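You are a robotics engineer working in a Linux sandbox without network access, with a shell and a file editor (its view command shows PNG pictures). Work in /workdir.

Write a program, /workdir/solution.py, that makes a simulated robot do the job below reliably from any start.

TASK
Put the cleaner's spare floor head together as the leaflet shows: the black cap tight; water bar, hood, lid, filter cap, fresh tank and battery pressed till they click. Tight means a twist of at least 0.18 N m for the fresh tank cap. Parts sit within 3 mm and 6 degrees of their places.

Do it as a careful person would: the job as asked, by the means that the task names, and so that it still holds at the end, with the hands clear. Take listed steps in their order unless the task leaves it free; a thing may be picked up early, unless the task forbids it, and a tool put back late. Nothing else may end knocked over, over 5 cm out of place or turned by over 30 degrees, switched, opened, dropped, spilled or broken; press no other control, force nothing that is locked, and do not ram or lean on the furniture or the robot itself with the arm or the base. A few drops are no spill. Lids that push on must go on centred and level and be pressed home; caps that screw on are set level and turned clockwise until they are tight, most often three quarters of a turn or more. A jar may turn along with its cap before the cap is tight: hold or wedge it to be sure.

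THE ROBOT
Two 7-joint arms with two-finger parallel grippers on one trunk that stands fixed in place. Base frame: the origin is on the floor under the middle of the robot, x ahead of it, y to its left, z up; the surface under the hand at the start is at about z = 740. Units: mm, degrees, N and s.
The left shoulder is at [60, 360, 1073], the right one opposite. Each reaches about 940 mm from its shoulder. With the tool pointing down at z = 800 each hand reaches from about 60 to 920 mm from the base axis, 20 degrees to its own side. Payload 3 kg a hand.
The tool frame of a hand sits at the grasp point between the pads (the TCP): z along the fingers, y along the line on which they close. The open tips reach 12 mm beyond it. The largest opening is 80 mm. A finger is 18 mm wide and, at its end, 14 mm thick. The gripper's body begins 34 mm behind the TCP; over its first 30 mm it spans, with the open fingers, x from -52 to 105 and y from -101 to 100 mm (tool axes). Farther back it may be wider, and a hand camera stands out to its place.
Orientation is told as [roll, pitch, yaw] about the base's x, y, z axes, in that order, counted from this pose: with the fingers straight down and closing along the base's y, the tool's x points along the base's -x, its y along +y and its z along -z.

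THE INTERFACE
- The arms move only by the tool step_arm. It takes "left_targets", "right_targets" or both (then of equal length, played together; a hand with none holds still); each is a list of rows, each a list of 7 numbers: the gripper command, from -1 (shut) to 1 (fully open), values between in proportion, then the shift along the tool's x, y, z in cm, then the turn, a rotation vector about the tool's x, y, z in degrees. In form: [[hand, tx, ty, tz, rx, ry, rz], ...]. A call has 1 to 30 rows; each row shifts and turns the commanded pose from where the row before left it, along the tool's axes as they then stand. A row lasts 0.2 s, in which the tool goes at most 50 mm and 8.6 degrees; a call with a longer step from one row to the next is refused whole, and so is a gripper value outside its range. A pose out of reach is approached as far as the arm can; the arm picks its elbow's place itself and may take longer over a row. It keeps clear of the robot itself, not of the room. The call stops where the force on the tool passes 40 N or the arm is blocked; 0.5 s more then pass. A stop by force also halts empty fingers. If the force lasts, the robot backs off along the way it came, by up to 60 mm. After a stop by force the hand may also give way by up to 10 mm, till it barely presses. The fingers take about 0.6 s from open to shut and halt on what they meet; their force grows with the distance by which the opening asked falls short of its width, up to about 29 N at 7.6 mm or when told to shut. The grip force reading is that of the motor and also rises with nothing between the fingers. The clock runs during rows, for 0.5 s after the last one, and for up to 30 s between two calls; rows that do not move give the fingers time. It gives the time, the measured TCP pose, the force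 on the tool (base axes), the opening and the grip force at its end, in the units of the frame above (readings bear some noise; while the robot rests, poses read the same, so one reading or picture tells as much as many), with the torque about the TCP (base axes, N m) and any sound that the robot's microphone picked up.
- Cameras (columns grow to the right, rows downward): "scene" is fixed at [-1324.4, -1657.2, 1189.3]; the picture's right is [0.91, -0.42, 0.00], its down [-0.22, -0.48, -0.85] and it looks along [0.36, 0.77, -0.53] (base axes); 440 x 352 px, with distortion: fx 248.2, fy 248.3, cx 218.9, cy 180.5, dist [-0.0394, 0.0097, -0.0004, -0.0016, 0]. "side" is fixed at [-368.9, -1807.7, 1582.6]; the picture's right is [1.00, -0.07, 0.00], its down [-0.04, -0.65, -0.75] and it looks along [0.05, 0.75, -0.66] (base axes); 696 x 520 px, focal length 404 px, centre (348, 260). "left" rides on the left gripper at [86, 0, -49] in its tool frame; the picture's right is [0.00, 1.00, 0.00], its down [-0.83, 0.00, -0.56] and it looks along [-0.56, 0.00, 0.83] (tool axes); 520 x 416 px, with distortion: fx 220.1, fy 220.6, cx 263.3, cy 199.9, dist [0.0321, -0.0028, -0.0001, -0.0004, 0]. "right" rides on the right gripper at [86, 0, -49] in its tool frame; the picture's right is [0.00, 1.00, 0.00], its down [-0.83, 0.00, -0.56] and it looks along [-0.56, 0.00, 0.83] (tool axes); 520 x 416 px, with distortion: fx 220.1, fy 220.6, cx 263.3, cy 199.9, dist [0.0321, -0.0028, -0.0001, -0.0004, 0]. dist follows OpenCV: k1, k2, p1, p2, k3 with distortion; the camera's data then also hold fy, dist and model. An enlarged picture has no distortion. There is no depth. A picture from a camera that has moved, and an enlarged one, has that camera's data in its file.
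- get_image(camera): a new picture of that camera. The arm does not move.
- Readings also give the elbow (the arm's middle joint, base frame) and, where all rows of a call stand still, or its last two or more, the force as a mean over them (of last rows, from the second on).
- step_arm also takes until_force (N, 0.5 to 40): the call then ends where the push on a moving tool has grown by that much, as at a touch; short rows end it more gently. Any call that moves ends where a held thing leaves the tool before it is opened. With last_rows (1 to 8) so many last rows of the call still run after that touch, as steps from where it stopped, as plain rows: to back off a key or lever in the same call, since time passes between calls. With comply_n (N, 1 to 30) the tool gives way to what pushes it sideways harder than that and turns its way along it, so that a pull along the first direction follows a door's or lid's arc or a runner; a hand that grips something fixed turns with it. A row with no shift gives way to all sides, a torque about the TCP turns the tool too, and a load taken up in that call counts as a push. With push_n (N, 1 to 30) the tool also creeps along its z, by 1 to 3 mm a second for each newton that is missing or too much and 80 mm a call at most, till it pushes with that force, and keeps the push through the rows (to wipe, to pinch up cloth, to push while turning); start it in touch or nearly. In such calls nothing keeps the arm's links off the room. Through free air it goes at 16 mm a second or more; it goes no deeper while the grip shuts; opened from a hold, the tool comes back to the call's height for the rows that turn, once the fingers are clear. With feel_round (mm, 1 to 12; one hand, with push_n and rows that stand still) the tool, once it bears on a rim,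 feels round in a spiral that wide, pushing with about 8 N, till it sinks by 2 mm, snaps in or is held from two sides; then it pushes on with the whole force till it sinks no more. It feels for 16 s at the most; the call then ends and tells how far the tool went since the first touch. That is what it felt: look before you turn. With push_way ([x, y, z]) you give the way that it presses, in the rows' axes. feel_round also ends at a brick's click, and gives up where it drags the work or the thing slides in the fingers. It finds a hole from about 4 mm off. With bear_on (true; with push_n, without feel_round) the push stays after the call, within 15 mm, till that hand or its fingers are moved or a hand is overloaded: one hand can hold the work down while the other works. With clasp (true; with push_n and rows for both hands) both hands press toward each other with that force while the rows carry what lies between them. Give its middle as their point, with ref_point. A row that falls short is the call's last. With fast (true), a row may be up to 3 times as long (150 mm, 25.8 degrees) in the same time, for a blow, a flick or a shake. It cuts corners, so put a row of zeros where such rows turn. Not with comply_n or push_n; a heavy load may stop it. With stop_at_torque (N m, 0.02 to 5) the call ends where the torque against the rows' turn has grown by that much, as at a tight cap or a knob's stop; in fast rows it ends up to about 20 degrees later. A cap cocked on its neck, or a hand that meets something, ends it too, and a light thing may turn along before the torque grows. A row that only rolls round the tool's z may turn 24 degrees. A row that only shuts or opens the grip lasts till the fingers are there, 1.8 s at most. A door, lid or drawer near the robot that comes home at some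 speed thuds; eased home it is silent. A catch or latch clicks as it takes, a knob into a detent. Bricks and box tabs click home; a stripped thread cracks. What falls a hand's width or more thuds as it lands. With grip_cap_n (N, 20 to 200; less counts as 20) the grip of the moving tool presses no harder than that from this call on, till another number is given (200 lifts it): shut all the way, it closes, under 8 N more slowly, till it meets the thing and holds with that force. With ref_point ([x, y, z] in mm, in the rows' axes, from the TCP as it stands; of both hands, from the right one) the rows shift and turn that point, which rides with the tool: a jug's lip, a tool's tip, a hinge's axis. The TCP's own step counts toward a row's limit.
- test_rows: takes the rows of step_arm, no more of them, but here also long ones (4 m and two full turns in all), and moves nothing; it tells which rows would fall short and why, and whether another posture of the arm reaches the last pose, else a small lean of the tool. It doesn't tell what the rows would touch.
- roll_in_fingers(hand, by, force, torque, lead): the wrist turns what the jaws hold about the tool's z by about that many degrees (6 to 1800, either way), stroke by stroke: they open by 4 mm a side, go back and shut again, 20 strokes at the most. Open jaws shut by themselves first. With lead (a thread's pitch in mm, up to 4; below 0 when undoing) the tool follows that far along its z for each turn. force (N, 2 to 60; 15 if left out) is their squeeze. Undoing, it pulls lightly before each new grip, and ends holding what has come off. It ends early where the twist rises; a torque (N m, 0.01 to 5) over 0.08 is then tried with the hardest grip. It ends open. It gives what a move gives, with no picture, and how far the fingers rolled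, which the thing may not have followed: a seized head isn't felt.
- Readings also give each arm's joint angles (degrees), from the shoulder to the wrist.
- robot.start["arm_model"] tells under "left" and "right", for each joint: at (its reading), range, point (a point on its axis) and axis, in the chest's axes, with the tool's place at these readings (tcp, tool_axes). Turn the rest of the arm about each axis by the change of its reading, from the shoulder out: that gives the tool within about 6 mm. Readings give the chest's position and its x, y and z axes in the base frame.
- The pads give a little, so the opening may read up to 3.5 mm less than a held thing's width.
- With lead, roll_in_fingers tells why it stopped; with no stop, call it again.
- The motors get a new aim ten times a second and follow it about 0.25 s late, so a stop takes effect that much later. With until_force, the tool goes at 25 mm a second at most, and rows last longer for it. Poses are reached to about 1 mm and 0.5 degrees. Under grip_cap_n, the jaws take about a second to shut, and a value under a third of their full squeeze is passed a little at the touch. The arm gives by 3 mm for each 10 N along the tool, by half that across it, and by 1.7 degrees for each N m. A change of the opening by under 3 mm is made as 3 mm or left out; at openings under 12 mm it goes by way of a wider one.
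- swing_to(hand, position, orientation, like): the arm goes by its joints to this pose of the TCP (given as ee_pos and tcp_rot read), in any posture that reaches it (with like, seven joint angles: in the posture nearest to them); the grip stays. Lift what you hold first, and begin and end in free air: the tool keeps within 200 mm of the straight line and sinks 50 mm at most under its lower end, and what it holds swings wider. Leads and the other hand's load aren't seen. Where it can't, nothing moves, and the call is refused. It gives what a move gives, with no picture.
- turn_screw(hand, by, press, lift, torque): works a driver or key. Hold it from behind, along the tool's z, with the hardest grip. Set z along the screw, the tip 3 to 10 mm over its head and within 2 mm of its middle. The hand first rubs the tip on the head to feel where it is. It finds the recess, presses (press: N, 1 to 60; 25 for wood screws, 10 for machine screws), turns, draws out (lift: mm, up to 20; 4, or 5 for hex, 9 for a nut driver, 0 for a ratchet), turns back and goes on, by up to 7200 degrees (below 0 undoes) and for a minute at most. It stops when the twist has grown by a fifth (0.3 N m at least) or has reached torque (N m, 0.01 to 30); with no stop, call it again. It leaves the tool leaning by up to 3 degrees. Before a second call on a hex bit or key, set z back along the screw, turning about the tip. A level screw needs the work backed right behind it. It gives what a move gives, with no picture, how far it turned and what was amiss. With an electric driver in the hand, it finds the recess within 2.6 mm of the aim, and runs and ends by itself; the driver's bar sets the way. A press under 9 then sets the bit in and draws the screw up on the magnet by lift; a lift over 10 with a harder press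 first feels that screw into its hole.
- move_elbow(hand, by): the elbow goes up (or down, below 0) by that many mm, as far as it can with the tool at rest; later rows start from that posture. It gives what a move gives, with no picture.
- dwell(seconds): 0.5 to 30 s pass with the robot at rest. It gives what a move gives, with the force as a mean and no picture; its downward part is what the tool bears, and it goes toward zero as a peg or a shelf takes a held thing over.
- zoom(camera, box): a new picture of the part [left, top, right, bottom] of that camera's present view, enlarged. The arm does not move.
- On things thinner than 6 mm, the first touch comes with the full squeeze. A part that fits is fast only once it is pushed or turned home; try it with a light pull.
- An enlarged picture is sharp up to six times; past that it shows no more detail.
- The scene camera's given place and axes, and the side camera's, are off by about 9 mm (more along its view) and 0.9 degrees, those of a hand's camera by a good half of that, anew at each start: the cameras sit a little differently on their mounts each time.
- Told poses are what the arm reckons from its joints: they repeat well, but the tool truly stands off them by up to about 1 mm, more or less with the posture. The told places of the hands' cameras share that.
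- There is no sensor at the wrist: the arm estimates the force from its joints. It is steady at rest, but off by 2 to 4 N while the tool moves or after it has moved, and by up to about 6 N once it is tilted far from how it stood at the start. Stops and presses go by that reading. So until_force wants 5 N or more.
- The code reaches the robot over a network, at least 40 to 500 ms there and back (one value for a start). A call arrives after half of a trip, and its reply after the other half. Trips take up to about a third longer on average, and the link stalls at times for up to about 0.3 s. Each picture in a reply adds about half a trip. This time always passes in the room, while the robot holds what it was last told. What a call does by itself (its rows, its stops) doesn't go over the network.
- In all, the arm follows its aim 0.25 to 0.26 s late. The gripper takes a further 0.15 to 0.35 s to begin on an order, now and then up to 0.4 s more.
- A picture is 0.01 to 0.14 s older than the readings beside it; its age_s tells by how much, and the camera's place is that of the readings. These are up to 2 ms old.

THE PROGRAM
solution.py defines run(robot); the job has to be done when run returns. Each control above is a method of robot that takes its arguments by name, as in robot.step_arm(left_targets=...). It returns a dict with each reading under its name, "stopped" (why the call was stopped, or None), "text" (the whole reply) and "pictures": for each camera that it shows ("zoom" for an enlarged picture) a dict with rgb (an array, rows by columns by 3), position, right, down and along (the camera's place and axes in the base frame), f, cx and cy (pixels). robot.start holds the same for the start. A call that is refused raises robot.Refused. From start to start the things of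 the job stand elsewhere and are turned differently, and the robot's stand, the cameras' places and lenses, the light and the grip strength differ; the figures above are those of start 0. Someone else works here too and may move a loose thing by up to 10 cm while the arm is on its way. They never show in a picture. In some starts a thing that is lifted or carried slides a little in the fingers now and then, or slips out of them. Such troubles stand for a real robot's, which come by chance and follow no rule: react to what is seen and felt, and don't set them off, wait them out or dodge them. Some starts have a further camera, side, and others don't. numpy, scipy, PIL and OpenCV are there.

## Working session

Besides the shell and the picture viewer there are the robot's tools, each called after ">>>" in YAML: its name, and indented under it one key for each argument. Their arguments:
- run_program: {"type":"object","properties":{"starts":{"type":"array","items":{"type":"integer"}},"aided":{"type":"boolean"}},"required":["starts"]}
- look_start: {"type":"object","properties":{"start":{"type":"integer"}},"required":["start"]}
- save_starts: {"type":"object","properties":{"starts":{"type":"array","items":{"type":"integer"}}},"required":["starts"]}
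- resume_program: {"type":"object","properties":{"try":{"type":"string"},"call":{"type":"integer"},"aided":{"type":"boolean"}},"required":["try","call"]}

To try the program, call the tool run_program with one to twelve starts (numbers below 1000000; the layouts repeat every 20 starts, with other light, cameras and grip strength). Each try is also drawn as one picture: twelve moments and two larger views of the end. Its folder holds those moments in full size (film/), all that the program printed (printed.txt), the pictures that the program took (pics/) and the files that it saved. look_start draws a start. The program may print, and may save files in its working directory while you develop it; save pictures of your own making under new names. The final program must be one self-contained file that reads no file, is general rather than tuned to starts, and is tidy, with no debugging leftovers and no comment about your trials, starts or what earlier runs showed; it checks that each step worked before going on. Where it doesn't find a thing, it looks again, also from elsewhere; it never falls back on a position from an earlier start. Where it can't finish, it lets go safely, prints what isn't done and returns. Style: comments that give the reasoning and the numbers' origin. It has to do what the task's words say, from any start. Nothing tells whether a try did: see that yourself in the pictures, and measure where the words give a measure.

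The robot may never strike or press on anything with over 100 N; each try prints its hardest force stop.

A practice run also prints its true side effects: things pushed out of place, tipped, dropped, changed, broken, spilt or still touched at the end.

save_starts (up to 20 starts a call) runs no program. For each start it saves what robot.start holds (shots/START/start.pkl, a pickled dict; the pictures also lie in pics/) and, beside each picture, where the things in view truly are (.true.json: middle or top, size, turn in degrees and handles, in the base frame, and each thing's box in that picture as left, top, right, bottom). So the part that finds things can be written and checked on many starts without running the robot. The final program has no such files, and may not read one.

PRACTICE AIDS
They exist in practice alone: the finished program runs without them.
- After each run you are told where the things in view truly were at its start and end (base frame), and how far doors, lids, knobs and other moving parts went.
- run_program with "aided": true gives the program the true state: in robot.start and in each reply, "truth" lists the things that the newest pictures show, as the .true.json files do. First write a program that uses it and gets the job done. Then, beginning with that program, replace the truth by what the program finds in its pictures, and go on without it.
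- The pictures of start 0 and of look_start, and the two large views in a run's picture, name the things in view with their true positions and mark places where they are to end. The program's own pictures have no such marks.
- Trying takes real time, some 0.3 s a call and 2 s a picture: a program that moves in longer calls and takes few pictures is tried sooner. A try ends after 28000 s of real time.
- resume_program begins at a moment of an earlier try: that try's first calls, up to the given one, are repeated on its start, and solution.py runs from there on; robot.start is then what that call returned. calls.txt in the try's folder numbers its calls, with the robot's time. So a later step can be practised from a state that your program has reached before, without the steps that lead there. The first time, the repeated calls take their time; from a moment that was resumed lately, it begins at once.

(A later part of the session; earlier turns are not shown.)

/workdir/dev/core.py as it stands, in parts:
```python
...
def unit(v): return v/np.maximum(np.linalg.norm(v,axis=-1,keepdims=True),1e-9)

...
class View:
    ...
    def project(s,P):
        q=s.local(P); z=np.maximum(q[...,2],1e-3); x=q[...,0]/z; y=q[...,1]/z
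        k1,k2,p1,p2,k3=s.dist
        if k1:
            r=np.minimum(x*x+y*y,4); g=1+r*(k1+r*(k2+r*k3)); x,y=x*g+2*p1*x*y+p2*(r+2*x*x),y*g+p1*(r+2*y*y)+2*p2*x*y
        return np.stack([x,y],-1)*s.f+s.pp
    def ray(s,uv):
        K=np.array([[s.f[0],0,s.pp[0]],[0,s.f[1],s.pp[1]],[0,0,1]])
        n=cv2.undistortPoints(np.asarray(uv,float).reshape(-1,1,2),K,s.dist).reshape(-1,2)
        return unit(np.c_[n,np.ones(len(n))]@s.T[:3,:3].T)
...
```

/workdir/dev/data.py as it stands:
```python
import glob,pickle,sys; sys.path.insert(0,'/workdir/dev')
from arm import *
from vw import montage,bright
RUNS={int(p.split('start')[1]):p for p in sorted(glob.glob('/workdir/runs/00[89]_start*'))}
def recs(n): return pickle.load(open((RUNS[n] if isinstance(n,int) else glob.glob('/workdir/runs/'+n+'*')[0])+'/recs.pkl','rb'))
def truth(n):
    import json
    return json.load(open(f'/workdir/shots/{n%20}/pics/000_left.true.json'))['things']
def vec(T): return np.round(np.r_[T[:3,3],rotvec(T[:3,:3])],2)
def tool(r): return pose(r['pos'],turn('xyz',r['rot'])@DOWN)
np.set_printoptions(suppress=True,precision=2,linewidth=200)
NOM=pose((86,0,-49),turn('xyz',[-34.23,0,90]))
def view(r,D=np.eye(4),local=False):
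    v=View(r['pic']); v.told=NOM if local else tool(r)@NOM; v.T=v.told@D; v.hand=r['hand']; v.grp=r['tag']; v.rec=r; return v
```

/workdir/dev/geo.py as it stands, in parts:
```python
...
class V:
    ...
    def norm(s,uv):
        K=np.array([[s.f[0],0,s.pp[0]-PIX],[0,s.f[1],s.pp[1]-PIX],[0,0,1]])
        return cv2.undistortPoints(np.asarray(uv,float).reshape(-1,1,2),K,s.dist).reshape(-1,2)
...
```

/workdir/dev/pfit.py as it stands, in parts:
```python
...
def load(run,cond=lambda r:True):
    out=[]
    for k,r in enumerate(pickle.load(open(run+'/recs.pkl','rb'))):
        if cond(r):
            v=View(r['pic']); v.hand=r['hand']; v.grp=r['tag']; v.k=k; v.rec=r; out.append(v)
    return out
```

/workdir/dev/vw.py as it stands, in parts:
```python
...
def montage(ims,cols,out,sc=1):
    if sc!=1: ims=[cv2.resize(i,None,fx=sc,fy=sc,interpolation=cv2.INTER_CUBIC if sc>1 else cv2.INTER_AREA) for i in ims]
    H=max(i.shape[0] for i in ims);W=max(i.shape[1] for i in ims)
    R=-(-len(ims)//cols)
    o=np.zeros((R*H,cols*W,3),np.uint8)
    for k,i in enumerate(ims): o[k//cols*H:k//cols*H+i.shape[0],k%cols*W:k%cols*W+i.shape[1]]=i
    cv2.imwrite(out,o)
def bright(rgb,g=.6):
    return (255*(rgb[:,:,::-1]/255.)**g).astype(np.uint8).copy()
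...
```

```bash
cd /workdir; cat dev/m_chassis.py; cat dev/m_parts.py; echo ------; cat dev/t.py; echo -----; cat dev/cal2.py; cat dev/vw.py
```

```text
from pfit import *
def slotted(z0,y0,y1,top,yc,hw,bot,cw,ch):
    return [(y0,z0),(y1,z0),(y1,top),(yc+hw+cw,top),(yc+hw,top-ch),(yc+hw,bot),(yc-hw,bot),(yc-hw,top-ch),(yc-hw-cw,top),(y0,top)]
def rim(hx,hy,r,z0,top,wall,cw,ch,col):
    return loft(hx,hy,r,[(0,z0),(0,top),(wall-cw,top),(wall,top-ch),(wall,z0)],col,(0,0))
def build(p):
    S=[loft(p.px,(p.py1-p.py0)/2,p.pr,[(0,p.z0),(0,p.pz-p.pc),(p.pc,p.pz)],'slate').at((0,(p.py1+p.py0)/2,0))]
    S+=both(prism(slotted(p.z0,p.cy0,p.cy1,p.cz,p.ry,p.rw,p.rb,p.rc,p.rch),p.cx0,p.cx1,'slate'),
            box(p.cx1,p.cx2,p.ty0,p.ty1,p.z0,p.tz,'teal'),
            prism(slotted(p.z0,p.my0,p.my1,p.mz,p.ry,p.rw,p.rb,p.rc,p.rch),p.mx0,p.mx1,'slate'),
            rim(p.kx,p.ky,p.kr,p.pz,p.kz,p.kw,p.kc,p.kch,'slate').at((p.kX,p.kY,0)),
            lathe([(p.sr,p.pz),(p.sr,p.sz),(p.si+p.sc,p.sz),(p.si,p.sz-p.sch),(p.si,p.pz)],'blue',(0,0)).at((p.sX,p.sY,0)),
            *[s.at((p.fX,0,0)) for s in both(prism(slotted(p.z0,p.fy0,p.fy1,p.fz,p.wy,p.ww,p.wb,p.wc,p.wch),p.fx0,p.fx1,'slate'),box(p.fx1,p.fx2,p.fy0,p.fy1,p.z0,p.fz,'slate'))])
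    S+=[box(-p.mx0,p.mx0,p.my0,p.my1,p.z0,p.mz,'slate'),
        rim(p.dx,p.dy,p.dr,p.pz,p.dz,p.dw,p.dc,p.dch,'teal').at((p.dX,p.dY,0)),
        rim(p.ex,p.ey,p.er,p.pz,p.ez,p.ew,p.dc,p.dch,'teal').at((p.eX,p.eY,0)),
        rim(p.bx,p.by,p.br,p.pz,p.bz,p.bw,p.dc,p.dch,'teal').at((0,p.bY,0)),
        loft(p.ux,p.uy,p.ur,[(0,p.pz),(0,p.uz-p.uc),(p.uc,p.uz)],'slate').at((0,p.uY,0)),
        lathe([(p.tr,p.uz),(p.tr,p.Tz),(p.ti+1,p.Tz),(p.ti,p.Tz-1),(p.ti,p.uz)],'steel',(0,0)).at((0,p.tY,0))]
    return S
par=dict(px=136,py0=-73,py1=89,pr=6,pz=20,pc=2,cy0=-126,cy1=-57,cz=52,ry=-97.5,rw=5,rb=18,rc=3,rch=4,cx0=124,cx1=132,cx2=136,ty0=-126,ty1=-57,tz=52,
 my0=-116,my1=-76,mz=49,mx0=4,mx1=11.5,kx=53,ky=6.7,kr=3,kz=30,kw=2.2,kc=1.2,kch=2,kX=68,kY=-65,sr=9.5,sz=32,si=4.5,sc=1.5,sch=2,sX=100,sY=-36.5,
 fX=92,fy0=91,fy1=133,fz=31,wy=117,ww=4.5,wb=18,wc=3,wch=4,fx0=9,fx1=16,fx2=19,dx=32,dy=52,dr=6,dz=38,dw=3,dc=2,dch=3,dX=92,dY=33,ex=30,ey=52,er=6,ez=38,ew=3,eX=-92,eY=33,
 bx=24,by=34,br=5,bz=34,bw=3,bY=14,ux=24,uy=17,ur=8,uz=36,uc=4,uY=72,tr=15,Tz=76,ti=11,tY=73.5)
if __name__=='__main__':
    views=load('runs/005_start18',lambda r:r['tag'][0]=='c' and r['zoom'])
    D={'left':nudge(np.array([-.3,-2.77,-.58,.09,.34,-.49]))}
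    T=pose((531.8,87.3,740),turn('z',-90.05))
    import os
    if len(sys.argv)>1: par,_,D=pickle.load(open('dev/p_chassis.pkl','rb')); par.update(eval(sys.argv[1]))
    par,T,gp=pfit(build,par,[k for k in par if k not in('sY','pc','kr','kw','kc','kch','ur','uc','dc','dch')],None,T,views,D,rounds=((2,(.8,.8,.6,.6)),(2,(.6,.5,.4,.4)),(1.5,(.4,.3,.3)),(1.5,(.3,.2,.2)),(1.5,(.2,.2,.2))),tsig=(3,3,.01,.01,.01,2))
    for g in gp: print(g,vec(gp[g]))
    pickle.dump((par,T,D),open('dev/p_chassis.pkl','wb'))
    m=Model(build(types.SimpleNamespace(**par)))
    montage([draw(v,m,T) for v in views if v.k in(1,2,4,5,22,23,25,27,72,55,41,51)],3,'dev/t.png')
from pfit import *
import m_chassis
from m_chassis import rim
CH=dict(z0=8,px=136,py0=-76,py1=92,pr=6,pz=22,pc=1,cy0=-130,cy1=-58,cz=52,ry=-102,rw=5.5,rb=20,rc=3,rch=5,cx0=124.3,cx1=132.1,cx2=135.7,ty0=-130,ty1=-58,tz=52,
 my0=-122,my1=-75.2,mz=42,mx0=4,mx1=11.8,kx=52.8,ky=6.8,kr=3,kz=32,kw=2,kc=1.3,kch=2,kX=68,kY=-67,sr=8,sz=34,si=4.2,sc=1.5,sch=1.5,sX=100,sY=-38,
 fX=92,fy0=91.2,fy1=130,fz=32,wy=116,ww=4.5,wb=18.5,wc=3,wch=5,fx0=9.1,fx1=17,fx2=19.9,dx=31.7,dy=51.7,dr=5.2,dz=40,dw=3,dc=1.8,dch=3,dX=92,dY=32,ex=29.7,ey=51.7,er=5.2,ez=40,ew=3,eX=-92,eY=32,
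 bx=25.5,by=33.5,br=5.1,bz=36,bw=3,bY=14,ux=25,uy=15,ur=8,uz=34.5,uc=3,uY=72,tr=16,Tz=76,ti=11.9,tY=72)
NS=types.SimpleNamespace
chassis=m_chassis.build(NS(**CH))
def sym(prof): return [(r,-z) for r,z in prof[::-1]]+prof
def wheel(p): return [lathe(sym([(p.w_r,p.w_h-p.w_c),(p.w_r-p.w_c2,p.w_h),(p.w_hub,p.w_h),(p.w_hub,p.w_hh),(p.w_a,p.w_hh),(p.w_a,p.w_l-1),(p.w_a-1,p.w_l)]),'g').at(R=ALONG_X)]
def roller(p): return [lathe(sym([(p.r_r,p.r_h-p.r_c),(p.r_r-p.r_c,p.r_h),(p.r_e,p.r_h),(p.r_e,p.r_eh),(p.r_a,p.r_eh),(p.r_a,p.r_l)]),'g').at(R=ALONG_X)]
def comb(p): return [box(-p.c_x,p.c_x,-p.c_y,p.c_y,0,p.c_z,'o')]+[box(x-p.c_t,x+p.c_t,-p.c_y,p.c_y,p.c_z,p.c_top,'o') for x in np.linspace(-p.c_x+p.c_t,p.c_x-p.c_t,18)]
def cap(p): return [lathe([(p.k_r,0),(p.k_r,p.k_h-p.k_c),(p.k_r-p.k_c,p.k_h)],'k')]
def hood(p): return [prism([(p.h_y0,0),(p.h_y1,0),(p.h_y1,p.h_z1),(p.h_ya,p.h_za),(p.h_yb,p.h_zb),(p.h_yc,p.h_zc),(p.h_y0,p.h_z0)],-p.h_x,p.h_x,'t'),
   loft(p.n_x,p.n_y,p.n_r,[(0,p.n_z0),(0,p.n_z-p.n_c),(p.n_c,p.n_z)],'g').at((0,p.n_Y,0)),
   box(-p.s_x,p.s_x,p.s_y0,p.s_y1,p.s_z0,p.s_z1,'w'),box(-p.u_x,p.u_x,p.u_y0,p.h_y0,p.u_z0,p.u_z1,'w')]
def dirty(p): return [loft(p.d_x,p.d_y,p.d_r,[(0,0),(0,p.d_z),(p.d_w,p.d_z),(p.d_w,2)],'g'),loft(p.d_x+.2,p.d_y+.2,p.d_r,[(0,p.d_b0),(0,p.d_b1)],'g',(0,0))]
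def basket(p): return [loft(p.b_x,p.b_y,p.b_r,[(0,0),(0,p.b_z),(p.b_w,p.b_z),(p.b_w,p.b_f)],'y'),lathe([(p.b_p,p.b_f),(p.b_p,p.b_top-p.b_c),(p.b_p-p.b_c2,p.b_top)],'y')]
def fresh(p): return [loft(p.f_x,p.f_y,p.f_r,[(0,0),(0,p.f_b)],'k'),loft(p.f_x,p.f_y,p.f_r,[(0,p.f_b),(0,p.f_z-p.f_c),(p.f_c,p.f_z)],'w'),lathe([(p.f_n,p.f_z),(p.f_n,p.f_top),(p.f_i,p.f_top),(p.f_i,p.f_z+.1)],'w',(0,0)).at((0,p.f_Y,0))]
def lid(p): return [loft(p.l_px,p.l_py,3,[(0,0),(0,p.l_z0)],'k'),loft(p.l_x,p.l_y,p.l_r,[(0,p.l_z0),(0,p.l_z-p.l_c),(p.l_c,p.l_z)],'k'),lathe([(p.l_o,p.l_z),(p.l_o,p.l_top-p.l_oc),(p.l_o-p.l_oc,p.l_top),(p.l_i+p.l_ic,p.l_top),(p.l_i,p.l_top-p.l_ic),(p.l_i,p.l_z)],'k',(0,0))]
def battery(p): return [loft(p.a_x,p.a_y,p.a_r,[(0,0),(0,p.a_b)],'k'),loft(p.a_x,p.a_y,p.a_r,[(0,p.a_b),(0,p.a_z-p.a_c),(p.a_c,p.a_z)],'g'),*[box(-p.a_tx,p.a_tx,s*p.a_tY-p.a_ty,s*p.a_tY+p.a_ty,p.a_z,p.a_z+.3,'t') for s in(-1,1)],lathe([(p.a_l,p.a_z),(p.a_l,p.a_z+.4)],'g')]
def floatr(p): return [lathe([(p.o_r,0),(p.o_r,p.o_z-p.o_c),(p.o_r-p.o_c,p.o_z),(p.o_i+p.o_ic,p.o_z),(p.o_i,p.o_z-p.o_ic2),(p.o_i,0)],'r',(0,0))]
def foam(p): return [lathe([(p.g_r,0),(p.g_r,p.g_z-p.g_c),(p.g_r-p.g_c,p.g_z)],'r')]
def sieve(p): return [lathe([(p.v_b,0),(p.v_b,p.v_f),(p.v_r,p.v_f),(p.v_r,p.v_z),(p.v_i+p.v_c,p.v_z),(p.v_i,p.v_z-p.v_c),(p.v_i,2)],'r')]
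def vent(p): return [lathe([(p.t_r,0),(p.t_r,p.t_z-p.t_c),(p.t_r-p.t_c,p.t_z)],'r')]+[lathe([(p.t_0+k*p.t_s+p.t_w,p.t_z),(p.t_0+k*p.t_s+p.t_w,p.t_z+.1),(p.t_0+k*p.t_s,p.t_z+.1),(p.t_0+k*p.t_s,p.t_z)],'k',(0,0)) for k in range(4)]
def bar(p): return [loft(p.e_x,p.e_y,p.e_r,[(0,p.e_b),(0,p.e_z-p.e_c),(p.e_c,p.e_z)],'b')]+[lathe([(p.e_p,0),(p.e_p,p.e_b)],'b').at((x,0,0)) for x in(-100,100)]+[lathe([(p.e_h,p.e_z),(p.e_h,p.e_z+.1)],'k').at((x*p.e_s,0,0)) for x in np.arange(-4.5,5)]
par=dict(w_r=22,w_h=7,w_c=1.5,w_c2=1.5,w_hub=14,w_hh=7.5,w_a=3.5,w_l=15,r_r=23,r_h=52,r_c=2,r_e=20,r_eh=54.5,r_a=4,r_l=62,c_x=50,c_y=4,c_z=20,c_t=1.6,c_top=28,k_r=20,k_h=22,k_c=1,
 h_x=139.5,h_y0=-39.5,h_y1=40.5,h_z1=18,h_ya=30,h_za=24,h_yb=-10,h_zb=25,h_yc=-36,h_zc=19,h_z0=16,n_x=22,n_y=11,n_r=4,n_z0=25,n_z=38,n_c=2,n_Y=4,s_x=136,s_y0=-36,s_y1=-29,s_z0=19,s_z1=22,u_x=136,u_y0=-40.5,u_z0=1,u_z1=12,
 d_x=28,d_y=48,d_r=4,d_z=78,d_w=2.2,d_b0=70,d_b1=75,b_x=24.5,b_y=44.5,b_r=3,b_z=22,b_w=2,b_f=2,b_p=4.5,b_top=66,b_c=2,b_c2=2,
 f_x=26,f_y=48,f_r=5,f_b=22,f_z=66,f_c=2.5,f_n=17,f_top=82,f_i=14,f_Y=-22,l_px=25,l_py=45,l_z0=8,l_x=28,l_y=48,l_r=4,l_z=15,l_c=1,l_o=21.5,l_top=27,l_oc=.8,l_i=18.3,l_ic=1,
 a_x=22,a_y=30,a_r=3,a_b=44,a_z=52,a_c=1.5,a_tx=10,a_tY=19,a_ty=3,a_l=3,o_r=15,o_z=24,o_c=1,o_i=5.5,o_ic=2,o_ic2=2,g_r=17.5,g_z=22,g_c=1.5,v_b=13,v_f=15,v_r=16.5,v_z=23,v_i=11.5,v_c=1,
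 t_r=24.5,t_z=27,t_c=1.5,t_0=4,t_s=5,t_w=2,e_x=115,e_y=7,e_r=2.5,e_b=10,e_z=24,e_c=1,e_p=3.8,e_h=1.5,e_s=20)
place=dict(wheel=(681,418,766,-91),wheel2=(680,364,766,-91),roller=(438,355,767,-91),roller2=(515,354,767,-91),comb=(576,352,744,-91),comb2=(618,351,744,-91),cap=(682,301,744,0),hood=(562,494,744,-1),
  dirty=(653,-124,744,-84),basket=(674,-301,744,-84),floatr=(480,-201,744,0),foam=(473,-135,744,0),sieve=(477,-266,744,0),bar=(401,-222,743,-71),lid=(547,-314,744,-84),vent=(545,-130,744,0),fresh=(664,-214,744,-84),battery=(554,-192,744,3),chassis=(533.3,87.5,740,-90.1))
for k,v in place.items():
    for a,x in zip('XYZA',v): par[f'{k}{a}']=x
par['barB']=0;par['barC']=0
def scene(names):
    def build(p):
        S=[]
        for k in names:
            f=(lambda p:chassis) if k=='chassis' else globals()[k.rstrip('2')]
            R=turn('z',getattr(p,k+'A'))
            if k=='bar': R=R@turn('xy',[p.barB,p.barC])
            S+=[s.at([getattr(p,k+a) for a in 'XYZ'],R) for s in f(p)]
        return S
    return build
PRE=dict(wheel='w',roller='r',comb='c',cap='k',hood='hnsu',dirty='d',basket='b',floatr='o',foam='g',sieve='v',bar='e',lid='l',vent='t',fresh='f',battery='a',chassis='')
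def posepar(names): return [k+a for k in names for a in ('XY' if k in('cap','floatr','foam','sieve','vent') else 'XYA')]
def shapepar(names): return [k for k in par if k[1]=='_' and k[0] in ''.join(PRE[n.rstrip('2')] for n in names)]
------
from data import *
import pfit as pf, m_parts as mp, types
l,Dl=pickle.load(open('dev/p_left2.pkl','rb')); r,Dr=pickle.load(open('dev/p_right2.pkl','rb'))
par=dict(l); 
def hood(p): return [prism([(p.h_y0,0),(p.h_y1,0),(p.h_y1,p.h_z1),(30,p.h_za),(15,p.h_zb),(0,p.h_zc),(-15,p.h_zb),(-30,p.h_za),(p.h_y0,p.h_z1)],-p.h_x,p.h_x,'t'),
   loft(p.n_x,p.n_y,p.n_r,[(0,p.n_z0),(0,p.n_z-p.n_c),(p.n_c,p.n_z)],'g'),
   prism([(p.s_y0,p.s_z0-1),(p.s_y1,p.s_z1-1),(p.s_y1,p.s_z1),(p.s_y0,p.s_z0)],-p.s_x,p.s_x,'w'),box(-p.u_x,p.u_x,p.u_y0,p.h_y0,p.u_z0,p.u_z1,'w')]
def comb(p): return [box(-p.c_x,p.c_x,-p.c_y,p.c_y,0,p.c_z,'o')]+[box(x-p.c_t,x+p.c_t,-p.c_y,p.c_y,p.c_z,p.c_top,'o') for x in np.linspace(-p.c_x+p.c_t,p.c_x-p.c_t,19)]
mp.hood=hood; mp.comb=comb
par.update(h_y0=-40,h_y1=40,h_z1=16,h_za=19,h_zb=22,h_zc=23,n_z0=22.8,n_c=2,n_y=10,s_y0=-37,s_y1=-28,s_z0=19.5,s_z1=21.5,u_y0=-41.3,w_c=2,w_c2=2,w_h=8,w_hub=14.5,hoodY=494.7,k_c=.5)
names=['hood','wheel','wheel2','comb','comb2','cap','roller','roller2']
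views=[view(x) for x in recs('006') if x['tag'][0]=='L' and x['zoom'] and x['tag']!='L45_60']
D={'left':nudge(np.array([0.3,-2.4,-.3,0.1,0.25,-0.5]))}
free=[k for k in mp.shapepar(['hood','wheel','comb','cap','roller']) if k not in('h_ya','h_yb','h_yc','h_z0','n_Y','k_c','n_z','c_top')]+mp.posepar(names)+['rollerZ','roller2Z','wheelZ','wheel2Z']
par,T,gp=pf.pfit(mp.scene(names),par,free,None,np.eye(4),views,D,tsig=(1,1,.3,.001,.001,.001),rounds=((3,(1.2,1,.8,.8)),(2,(.6,.5,.4,.4)),(1.5,(.4,.3,.3)),(1.5,(.3,.2,.2)),(1,(.2,.2,.2))),psig=1.5,dsig=(.02,.02))
m=Model(mp.scene(names)(types.SimpleNamespace(**par)))
montage([draw(views[k],m,T) for k in (3,5,10,12,21,24,25,33)],4,'dev/t.png')
pickle.dump((par,D),open('dev/p_left3.pkl','wb'))
-----
from data import *
CC=pickle.load(open('dev/cal_chassis.pkl','rb'))
SEG=np.array([[(7,2,10),(7,12,10)],[(8.8,8.8,9),(8.8,8.8,-4)],[(7.5,7.5,-6.3),(-8,7.5,-6.3)],[(-8.8,2,-5.6),(-8.8,6.5,-5.6)],[(8.8,13.9,7.5),(8.8,13.9,-4.5)],
 [(9,15.3,-6.5),(10.3,23.3,-20.5)],[(-8.6,7.6,-6.5),(-9.4,12.8,-15.5)],[(10.4,24.5,-23),(10.4,24.5,-29)]],float)
def fpoints(SEG,w):
    if w<1: w=-1.9
    P,Tn,I,U,S=[],[],[],[],[]
    for k,(a,b) in enumerate(SEG):
        t=np.linspace(.05,.95,10)
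        for s in(1,-1):
            P.append((a+t[:,None]*(b-a)+[0,w/2,0])*[1,s,1]); Tn+=[unit(b-a)*[1,s,1]]*10; I+=[k]*10; U+=list(t); S+=[s]*10
    return np.concatenate(P),np.array(Tn),np.array(I),np.array(U),np.array(S)
cams={}
for n in RUNS:
    for r in recs(n):
        if r['tag'].startswith('finger'): cams.setdefault((n,r['hand']),[]).append(view(r,local=True))
def coarse(vs):
    ms=[]
    for v in vs:
        P,Tn,*_=fpoints(SEG,v.rec['w']); ok=v.inside(v.project(P),3); J,off,w,px=measure(v,P[ok],Tn[ok],17,K=12); ms.append((-J@v.T[:3,:3],off,w))
    J,off,w=[np.concatenate(x).astype(np.float32) for x in zip(*ms)]
    g=np.arange(-15,15.1,1.5); S=np.stack(np.meshgrid(g,g,g),-1).reshape(-1,3).astype(np.float32)
    sc=np.array([(w*np.exp(-(off-(J@s)[:,None])**2/2/1.**2)).max(1).mean() for s in S])
    return pose(S[np.argmax(sc)]),sc.max()
D={}
for c,vs in cams.items():
    D[c],s=coarse(vs)
keys=list(cams); ns=SEG.size; M=ns+6*len(keys); S0=SEG.copy()
for reach,sig in((3,(1.5,1.2,1,1)),(2,(.8,.6,.5,.5)),(1.5,(.5,.4,.3)),(1,(.3,.2,.15)),(1,(.15,.1,.1)),(1,(.1,.1,.1))):
    Js,O,W,PX,II=[],[],[],[],[]
    for j,c in enumerate(keys):
        for v in cams[c]:
            v.T=NOM@D[c]; P,Tn,I,U,S=fpoints(SEG,v.rec['w']); ok=v.inside(v.project(P),3); P,Tn,I,U,S=[x[ok] for x in(P,Tn,I,U,S)]
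            J,off,w,px=measure(v,P,Tn,reach); F=np.zeros((len(P),M)); Jl=J*np.c_[S*0+1,S,S*0+1]
            for a in range(3): F[np.arange(len(P)),I*6+a]=Jl[:,a]*(1-U); F[np.arange(len(P)),I*6+3+a]=Jl[:,a]*U
            Jc=J@v.T[:3,:3]; F[:,ns+6*j:][:,:6]=-np.c_[Jc,np.cross(v.local(P),Jc)*np.pi/180]
            Js.append(F);O.append(off);W.append(w);PX.append(px);II.append(I)
    sg=np.r_[[1.5]*ns,np.concatenate([[.6]*3+[.1]*3 if c in CC else [6]*3+[.5]*3 for c in keys])]
    d0=np.r_[(S0-SEG).ravel(),np.concatenate([vec(inv(D[c])@CC.get(c,np.eye(4))) for c in keys])]
    d,p,H=em(*[np.concatenate(x) for x in(Js,O,W,PX)],np.diag(1/sg**2),d0,sig)
    SEG=SEG+d[:ns].reshape(SEG.shape)
    for j,c in enumerate(keys): D[c]=D[c]@nudge(d[ns+6*j:][:6])
    II=np.concatenate(II); print(reach,p.mean().round(3),'')
print(SEG.reshape(-1,6))
# fingers alone
E=[]
for c in keys:
    Dc=D[c]
    for it in range(3):
        ms=[]
        for v in cams[c]:
            v.T=NOM@Dc; P,Tn,*_=fpoints(SEG,v.rec['w']); ok=v.inside(v.project(P),3); P=P[ok]; J,off,w,px=measure(v,P,Tn[ok],1); Jc=J@v.T[:3,:3]; ms.append((-np.c_[Jc,np.cross(v.local(P),Jc)*np.pi/180],off,w,px))
        d,p,H=em(*[np.concatenate(x) for x in zip(*ms)],np.diag(1/np.array([6]*3+[.6]*3)**2),vec(inv(Dc)),(.1,.1,.1,.1)); Dc=Dc@nudge(d)
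    D[c]=Dc
    if c in CC: E.append(vec(inv(CC[c])@Dc))
    if p.mean()<.8: print(c,vec(Dc),p.mean().round(2))
print(np.mean(E,0),np.std(E,0),np.sqrt(np.diag(inv(H))), np.mean([vec(d) for d in D.values()],0))
pickle.dump((SEG,D),open('dev/cal_finger.pkl','wb'))
import pickle,sys,cv2,numpy as np
def montage(ims,cols,out,sc=1):
    if sc!=1: ims=[cv2.resize(i,None,fx=sc,fy=sc,interpolation=cv2.INTER_CUBIC if sc>1 else cv2.INTER_AREA) for i in ims]
    H=max(i.shape[0] for i in ims);W=max(i.shape[1] for i in ims)
    R=-(-len(ims)//cols)
    o=np.zeros((R*H,cols*W,3),np.uint8)
    for k,i in enumerate(ims): o[k//cols*H:k//cols*H+i.shape[0],k%cols*W:k%cols*W+i.shape[1]]=i
    cv2.imwrite(out,o)
def bright(rgb,g=.6):
    return (255*(rgb[:,:,::-1]/255.)**g).astype(np.uint8).copy()
if __name__=='__main__':
    R=pickle.load(open(sys.argv[1]+'/recs.pkl','rb'))
    ids=eval(sys.argv[2]); cols=int(sys.argv[3]); sc=float(sys.argv[4]) if len(sys.argv)>4 else 1
    ims=[]
    for i in ids:
        im=bright(R[i]['pic']['rgb']); cv2.putText(im,f"{i} {R[i]['tag']}",(3,14),0,.5,(0,255,255),1); ims.append(im)
    montage(ims,cols,'dev/t.png',sc)
```

```bash
cd /workdir; cat solution.py; python3 -c "
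import json
t=json.load(open('shots/0/pics/000_left.true.json'))
print(t.keys())
for k in t['things'][:4]: print(k)
print([k['name'] for k in t['things']])
"; ls shots/0 shots/0/pics
```

```text
import sys,time,os; sys.path.insert(0,'/workdir/dev')
from arm import *
from rec import Rec
def cam(c,tilt,yaw=0):
    R=turn('yz',[34.2-tilt,yaw])@DOWN; return pose(np.array(c)-R@[86,0,-49.],R)
def zoomat(a,full,P,width):
    u=full.project(np.array(P,float)); w=max(87,width*full.f[0]/np.linalg.norm(P-full.c)); h=.8*w
    x=np.clip(u[0]-w/2,0,520-w); y=np.clip(u[1]-h/2,0,416-h); return a.view((x,y,x+w,y+h))
def run(robot):
    rb=Rec(robot,0); rig=Rig(rb); L,R=rig.arms
    n=int(os.getcwd().split('start')[1])
    C=np.array([t for t in robot.start['truth'] if 'chassis' in t['name']][0]['centre']) if isinstance(robot.start['truth'],list) else None
    try:
        R.go(pose((400,-500,1080),DOWN))
        for a,P in((L,[(480,100),(680,100),(680,450),(480,450)]),(R,[(480,-250),(680,-250)])):
            for k,(x,y) in enumerate(P):
                a.go(cam((x,y,1110),10)); a.grip(80); rb.tag=f's{x}_{y}'; v=a.view()
                if k==0:
                    for w in(80,0):
                        a.grip(w); rb.tag=f'finger{w}'
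                        if w: a.view((0,216,250,416)); a.view((270,216,520,416))
                        else: a.view((135,216,385,416))
                    a.opening=80
            if n%20<6:
                for yaw in((-170,-90,0,80) if a is L else (-60,20,110,180)):
                    a.go(cam(C+turn('z',yaw)@[-110,0,260],25,yaw)); a.grip(80); rb.tag=f'c{a.name}{yaw}'; v=a.view(); zoomat(a,v,C-[0,0,10],400)
            a.go(pose((400,500 if a is L else -500,1080),DOWN))
    finally: rb.save()
dict_keys(['time_s', 'things'])
{'name': 'floor head chassis', 'centre': [528.0, 106.0, 778.0], 'size': [272.0, 260.0, 76.0], 'yaw': -97.0, 'tilt': 0, 'foot_top_z': [740.0, 816.0], 'box': [20, -23, 304, 209]}
{'name': 'rear wheel', 'centre': [673.0, 427.0, 766.0], 'size': [30.0, 44.0, 44.0], 'yaw': -90.0, 'tilt': 2, 'foot_top_z': [743.0, 789.0], 'box': [371, 197, 392, 221]}
{'name': 'short roller', 'centre': [431.0, 359.0, 767.0], 'size': [124.0, 46.0, 46.0], 'yaw': -90.0, 'tilt': 3, 'foot_top_z': [743.0, 791.0], 'box': [332, 14, 450, 67]}
{'name': 'lint comb', 'centre': [569.0, 359.0, 758.0], 'size': [100.0, 8.0, 28.0], 'yaw': -90.0, 'tilt': 0, 'foot_top_z': [744.0, 772.0], 'box': [321, 147, 392, 158]}
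['floor head chassis', 'rear wheel', 'short roller', 'lint comb', 'rear wheel', 'short roller', 'lint comb', 'small dirty-water tank', 'dirt basket', 'red float', 'foam filter', 'inlet sieve', 'water bar', 'roller hood', 'dirty tank lid', 'filter cap']
shots/0:
pics
start.pkl

shots/0/pics:
000_left.json
000_left.png
000_left.true.json
000_right.json
000_right.png
000_right.true.json
000_scene.json
000_scene.png
000_scene.true.json
000_side.json
000_side.png
000_side.true.json
```

View /workdir/dev/sheet0.png

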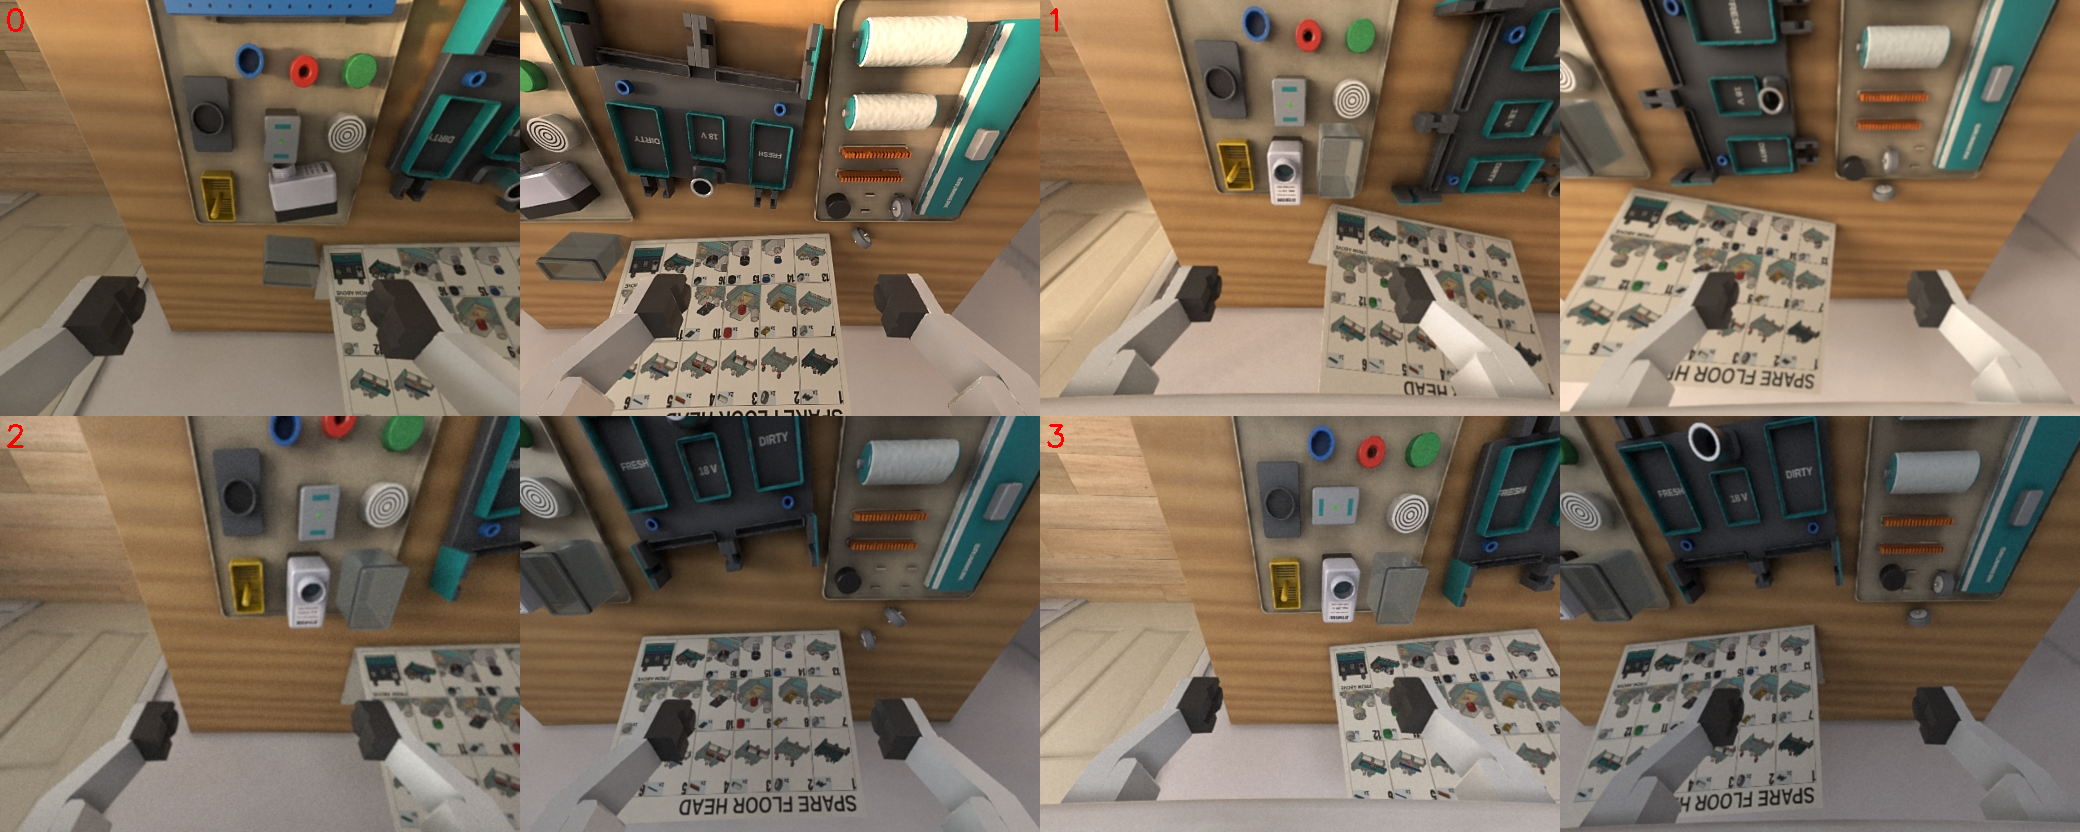

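```bash
cd /workdir; python3 -c "
import sys; sys.path.insert(0,'dev')
from data import *
R=recs(100)
print([(i,r['tag']) for i,r in enumerate(R)])
"; python3 dev/vw.py runs/008_start100 "[i for i,r in enumerate(R) if r['tag'][0]=='s']" 3 1.3
```

```text
[(0, 's480_100'), (1, 'finger80'), (2, 'finger80'), (3, 'finger0'), (4, 's680_100'), (5, 's680_450'), (6, 's480_450'), (7, 'cleft-170'), (8, 'cleft-170'), (9, 'cleft-90'), (10, 'cleft-90'), (11, 'cleft0'), (12, 'cleft0'), (13, 'cleft80'), (14, 'cleft80'), (15, 's480_-250'), (16, 'finger80'), (17, 'finger80'), (18, 'finger0'), (19, 's680_-250'), (20, 'cright-60'), (21, 'cright-60'), (22, 'cright20'), (23, 'cright20'), (24, 'cright110'), (25, 'cright110'), (26, 'cright180'), (27, 'cright180')]
```

View /workdir/dev/t.png

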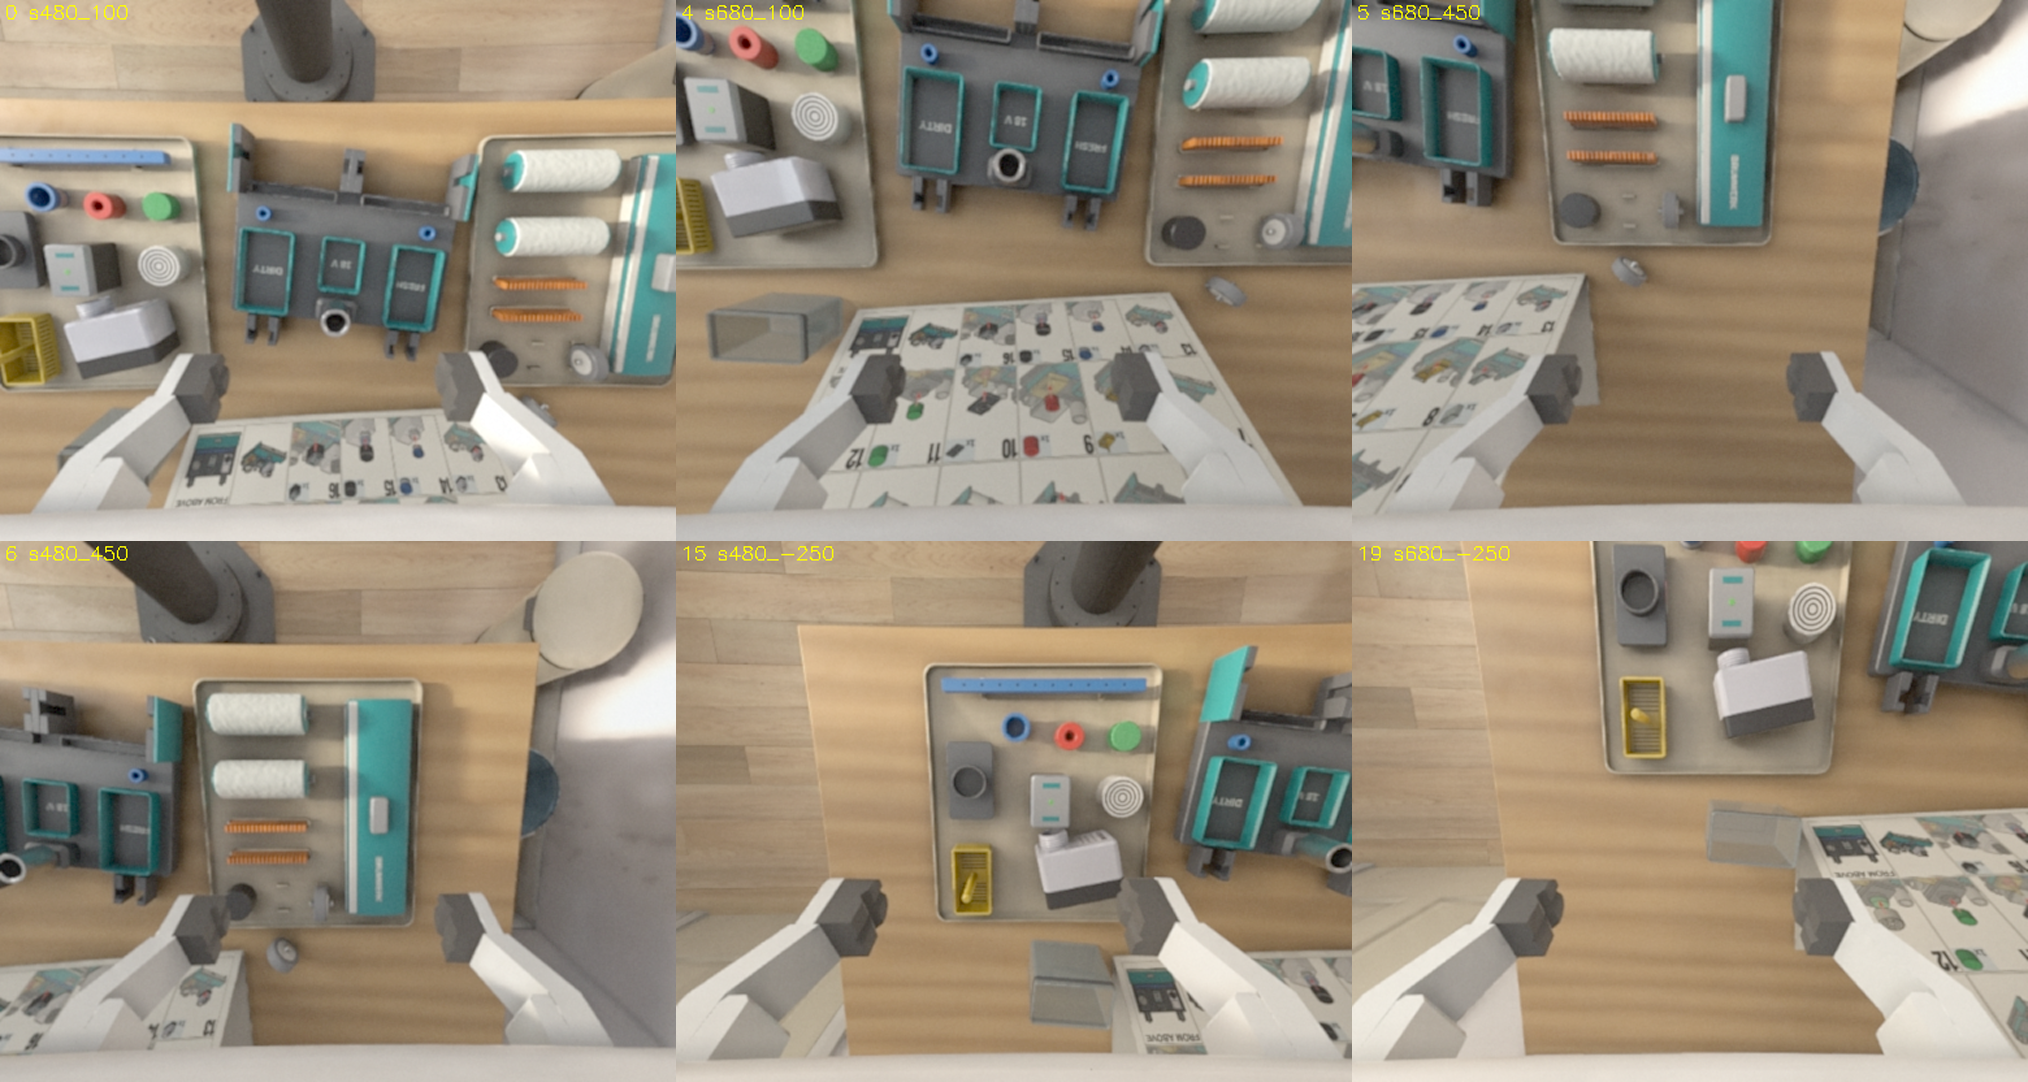

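```bash
cd /workdir; cat > dev/t.py <<'EOF'
from data import *
SEG,DD=pickle.load(open('dev/cal_finger.pkl','rb'))
R=recs(100)
V={i:view(R[i],DD[100,R[i]['hand']]) for i in (0,4,5,6,15,19)}
def onplane(v,uv,z=740):
    r=v.ray(uv); return v.c+r*((z-v.c[2])/r[:,2])[:,None]
a,b=onplane(V[4],[(139.2,238.5),(381.5,225.4)]); print(a,b,np.linalg.norm(a-b))
c=onplane(V[5],[(178.5,210.8),(189,311)]); print(c)
u=unit(b-a); n=np.array([u[1],-u[0],0])
r=V[4].ray([(482.3,387)])[0]; t=((b-V[4].c)@u)/(r@u); p=V[4].c+t*r; print(p,(p-b)@n,p[2]-740,np.degrees(np.arctan2((p-b)@n,p[2]-740)),(c[1]-b)@n,(c[1]-b)@u)
S=pickle.load(open('shots/1/start.pkl','rb'))
v=View(S['pictures']['left']); 
a=onplane(v,[(1596-1560,190),(1836-1560,225)]); print(a,np.linalg.norm(a[0]-a[1])); u=unit(a[1]-a[0]); n=np.array([u[1],-u[0],0])
r=v.ray([(1815-1560,390)])[0]; t=((a[1]-v.c)@u)/(r@u); p=v.c+t*r; print(p,(p-a[1])@n,p[2]-740)
import json
for n in range(20):
    for cam in('side','scene','left','right'):
        try: T=json.load(open(f'shots/{n}/pics/000_{cam}.true.json'))['things']
        except: continue
        x=[t for t in T if 'leaf' in t['name'] or 'card' in t['name']]
        if x: print(n,x)
EOF
python3 dev/t.py; cat dev/pfit.py
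```

```text
[ 779.09 -114.08  740.  ] [758.44 317.92 740.  ] 432.49159681704896
[[758.55 307.02 740.  ]
 [951.61 316.03 740.  ]]
[869.61 323.23 928.58] 111.29641221412608 188.58227510133543 30.54801223544588 192.860425003209 -11.113210470099494
[[ 702.35 -256.71  740.  ]
 [ 795.58  229.98  740.  ]] 495.53698660819975
[1034.25  184.27  968.37] 243.01194378179227 228.36526718939058
import sys; sys.path.insert(0,'/workdir/dev')
from core import *
from vw import montage
import pickle,types
def pfit(build,par,free,items,T0,views,deltas,tsig=(3,3,.01,.01,.01,2),rounds=((5,(2,2,1.5,1.5)),(3,(1.2,1,.8,.8)),(2,(.6,.5,.4,.4)),(1.5,(.4,.3,.3)),(1.5,(.3,.2,.2))),psig=2.,vsig=(.5,.08),dsig=(4,.6),others=None):
    """views: list of View with .hand,.grp ; deltas: dict hand->4x4. per-group pose perturbation."""
    grps=sorted({v.grp for v in views}); hands=sorted({v.hand for v in views})
    gp={g:np.eye(4) for g in grps}; T=T0.copy(); par=dict(par); nf=len(free)
    M=nf+6+6*len(hands)+6*len(grps); acc=np.zeros(M)
    sig=np.r_[[psig]*nf,tsig,([dsig[0]]*3+[dsig[1]]*3)*len(hands),([vsig[0]]*3+[vsig[1]]*3)*len(grps)]
    for reach,sigmas in rounds:
        m=Model(build(types.SimpleNamespace(**par)))
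        dP=[]
        for k in free:
            A,B,_,_=mesh_edges(build(types.SimpleNamespace(**{**par,k:par[k]+.01})))
            dP.append((A[m.ei]*(1-m.et)+B[m.ei]*m.et-m.P)*100)
        Js,O,W,PX=[],[],[],[]
        for v in views:
            v.T=v.told@deltas[v.hand]@gp[v.grp]
            i=visible_edges(v,m,T,others(v) if others else (),gap=5)
            if len(i)<10: continue
            P=apply(T,m.P[i]); J,off,w,px=measure(v,P,m.T[i]@T[:3,:3].T,reach)
            if off.shape[1]<4: off=np.pad(off,((0,0),(0,4-off.shape[1])));w=np.pad(w,((0,0),(0,4-w.shape[1])))
            Jl=J@T[:3,:3]; F=np.zeros((len(i),M),np.float32)
            for k in range(nf): F[:,k]=(Jl*dP[k][i]).sum(1)
            F[:,nf:nf+6]=np.c_[Jl,np.cross(m.P[i],Jl)*np.pi/180]
            Jc=J@v.T[:3,:3]; Jc=-np.c_[Jc,np.cross(v.local(P),Jc)*np.pi/180]
            a=nf+6+6*hands.index(v.hand); F[:,a:a+6]=Jc
            a=nf+6+6*len(hands)+6*grps.index(v.grp); F[:,a:a+6]=Jc
            Js.append(F);O.append(off);W.append(w);PX.append(px)
        d,p,H=em(np.concatenate(Js),np.concatenate(O),np.concatenate(W),np.concatenate(PX),np.diag(1/sig**2),-acc,sigmas)
        acc+=d
        for k in range(nf): par[free[k]]+=d[k]
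        T=T@nudge(d[nf:nf+6])
        for j,h in enumerate(hands): deltas[h]=deltas[h]@nudge(d[nf+6+6*j:][:6])
        for j,g in enumerate(grps): gp[g]=gp[g]@nudge(d[nf+6+6*len(hands)+6*j:][:6])
        print('round',reach,len(p),round(p.mean(),3))
    for v in views: v.T=v.told@deltas[v.hand]@gp[v.grp]
    sd=np.sqrt(np.diag(np.linalg.inv(H+np.diag(1/sig**2))))
    print(', '.join(f'{k}={par[k]:.1f}'+(f'(?{sd[i]:.1f})' if sd[i]>.25 else '') for i,k in enumerate(free)))
    print('pose',vec(T)); print({h:vec(deltas[h]) for h in hands})
    return par,T,gp
def vec(T): return np.round(np.r_[T[:3,3],Rot.from_matrix(T[:3,:3]).as_rotvec(degrees=True)],2)
def load(run,cond=lambda r:True):
    out=[]
    for k,r in enumerate(pickle.load(open(run+'/recs.pkl','rb'))):
        if cond(r):
            v=View(r['pic']); v.hand=r['hand']; v.grp=r['tag']; v.k=k; v.rec=r; out.append(v)
    return out
```

```bash
cd /workdir; cat > dev/t.py <<'EOF'
from data import *
SEG,DD=pickle.load(open('dev/cal_finger.pkl','rb'))
ims=[]
for n in (101,102,107,111):
    for r in recs(n):
        if r['tag'] in('s680_-250','s680_100','s680_450'):
            v=view(r,DD[n,r['hand']]); im=bright(v.rgb)
            for x in range(650,1001,50):
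                for y in range(-400,601,50):
                    u=v.project(np.array([x,y,740.])); cv2.circle(im,tuple(np.round(u).astype(int)),1,(255,0,0) if x%100 or y%100 else (0,0,255),-1)
            ims.append(im)
montage([ims[3*k+j] for k in range(4) for j in(2,0,1)],3,'dev/t.png',1)
EOF
python3 dev/t.py
```

```text
(no output)
```

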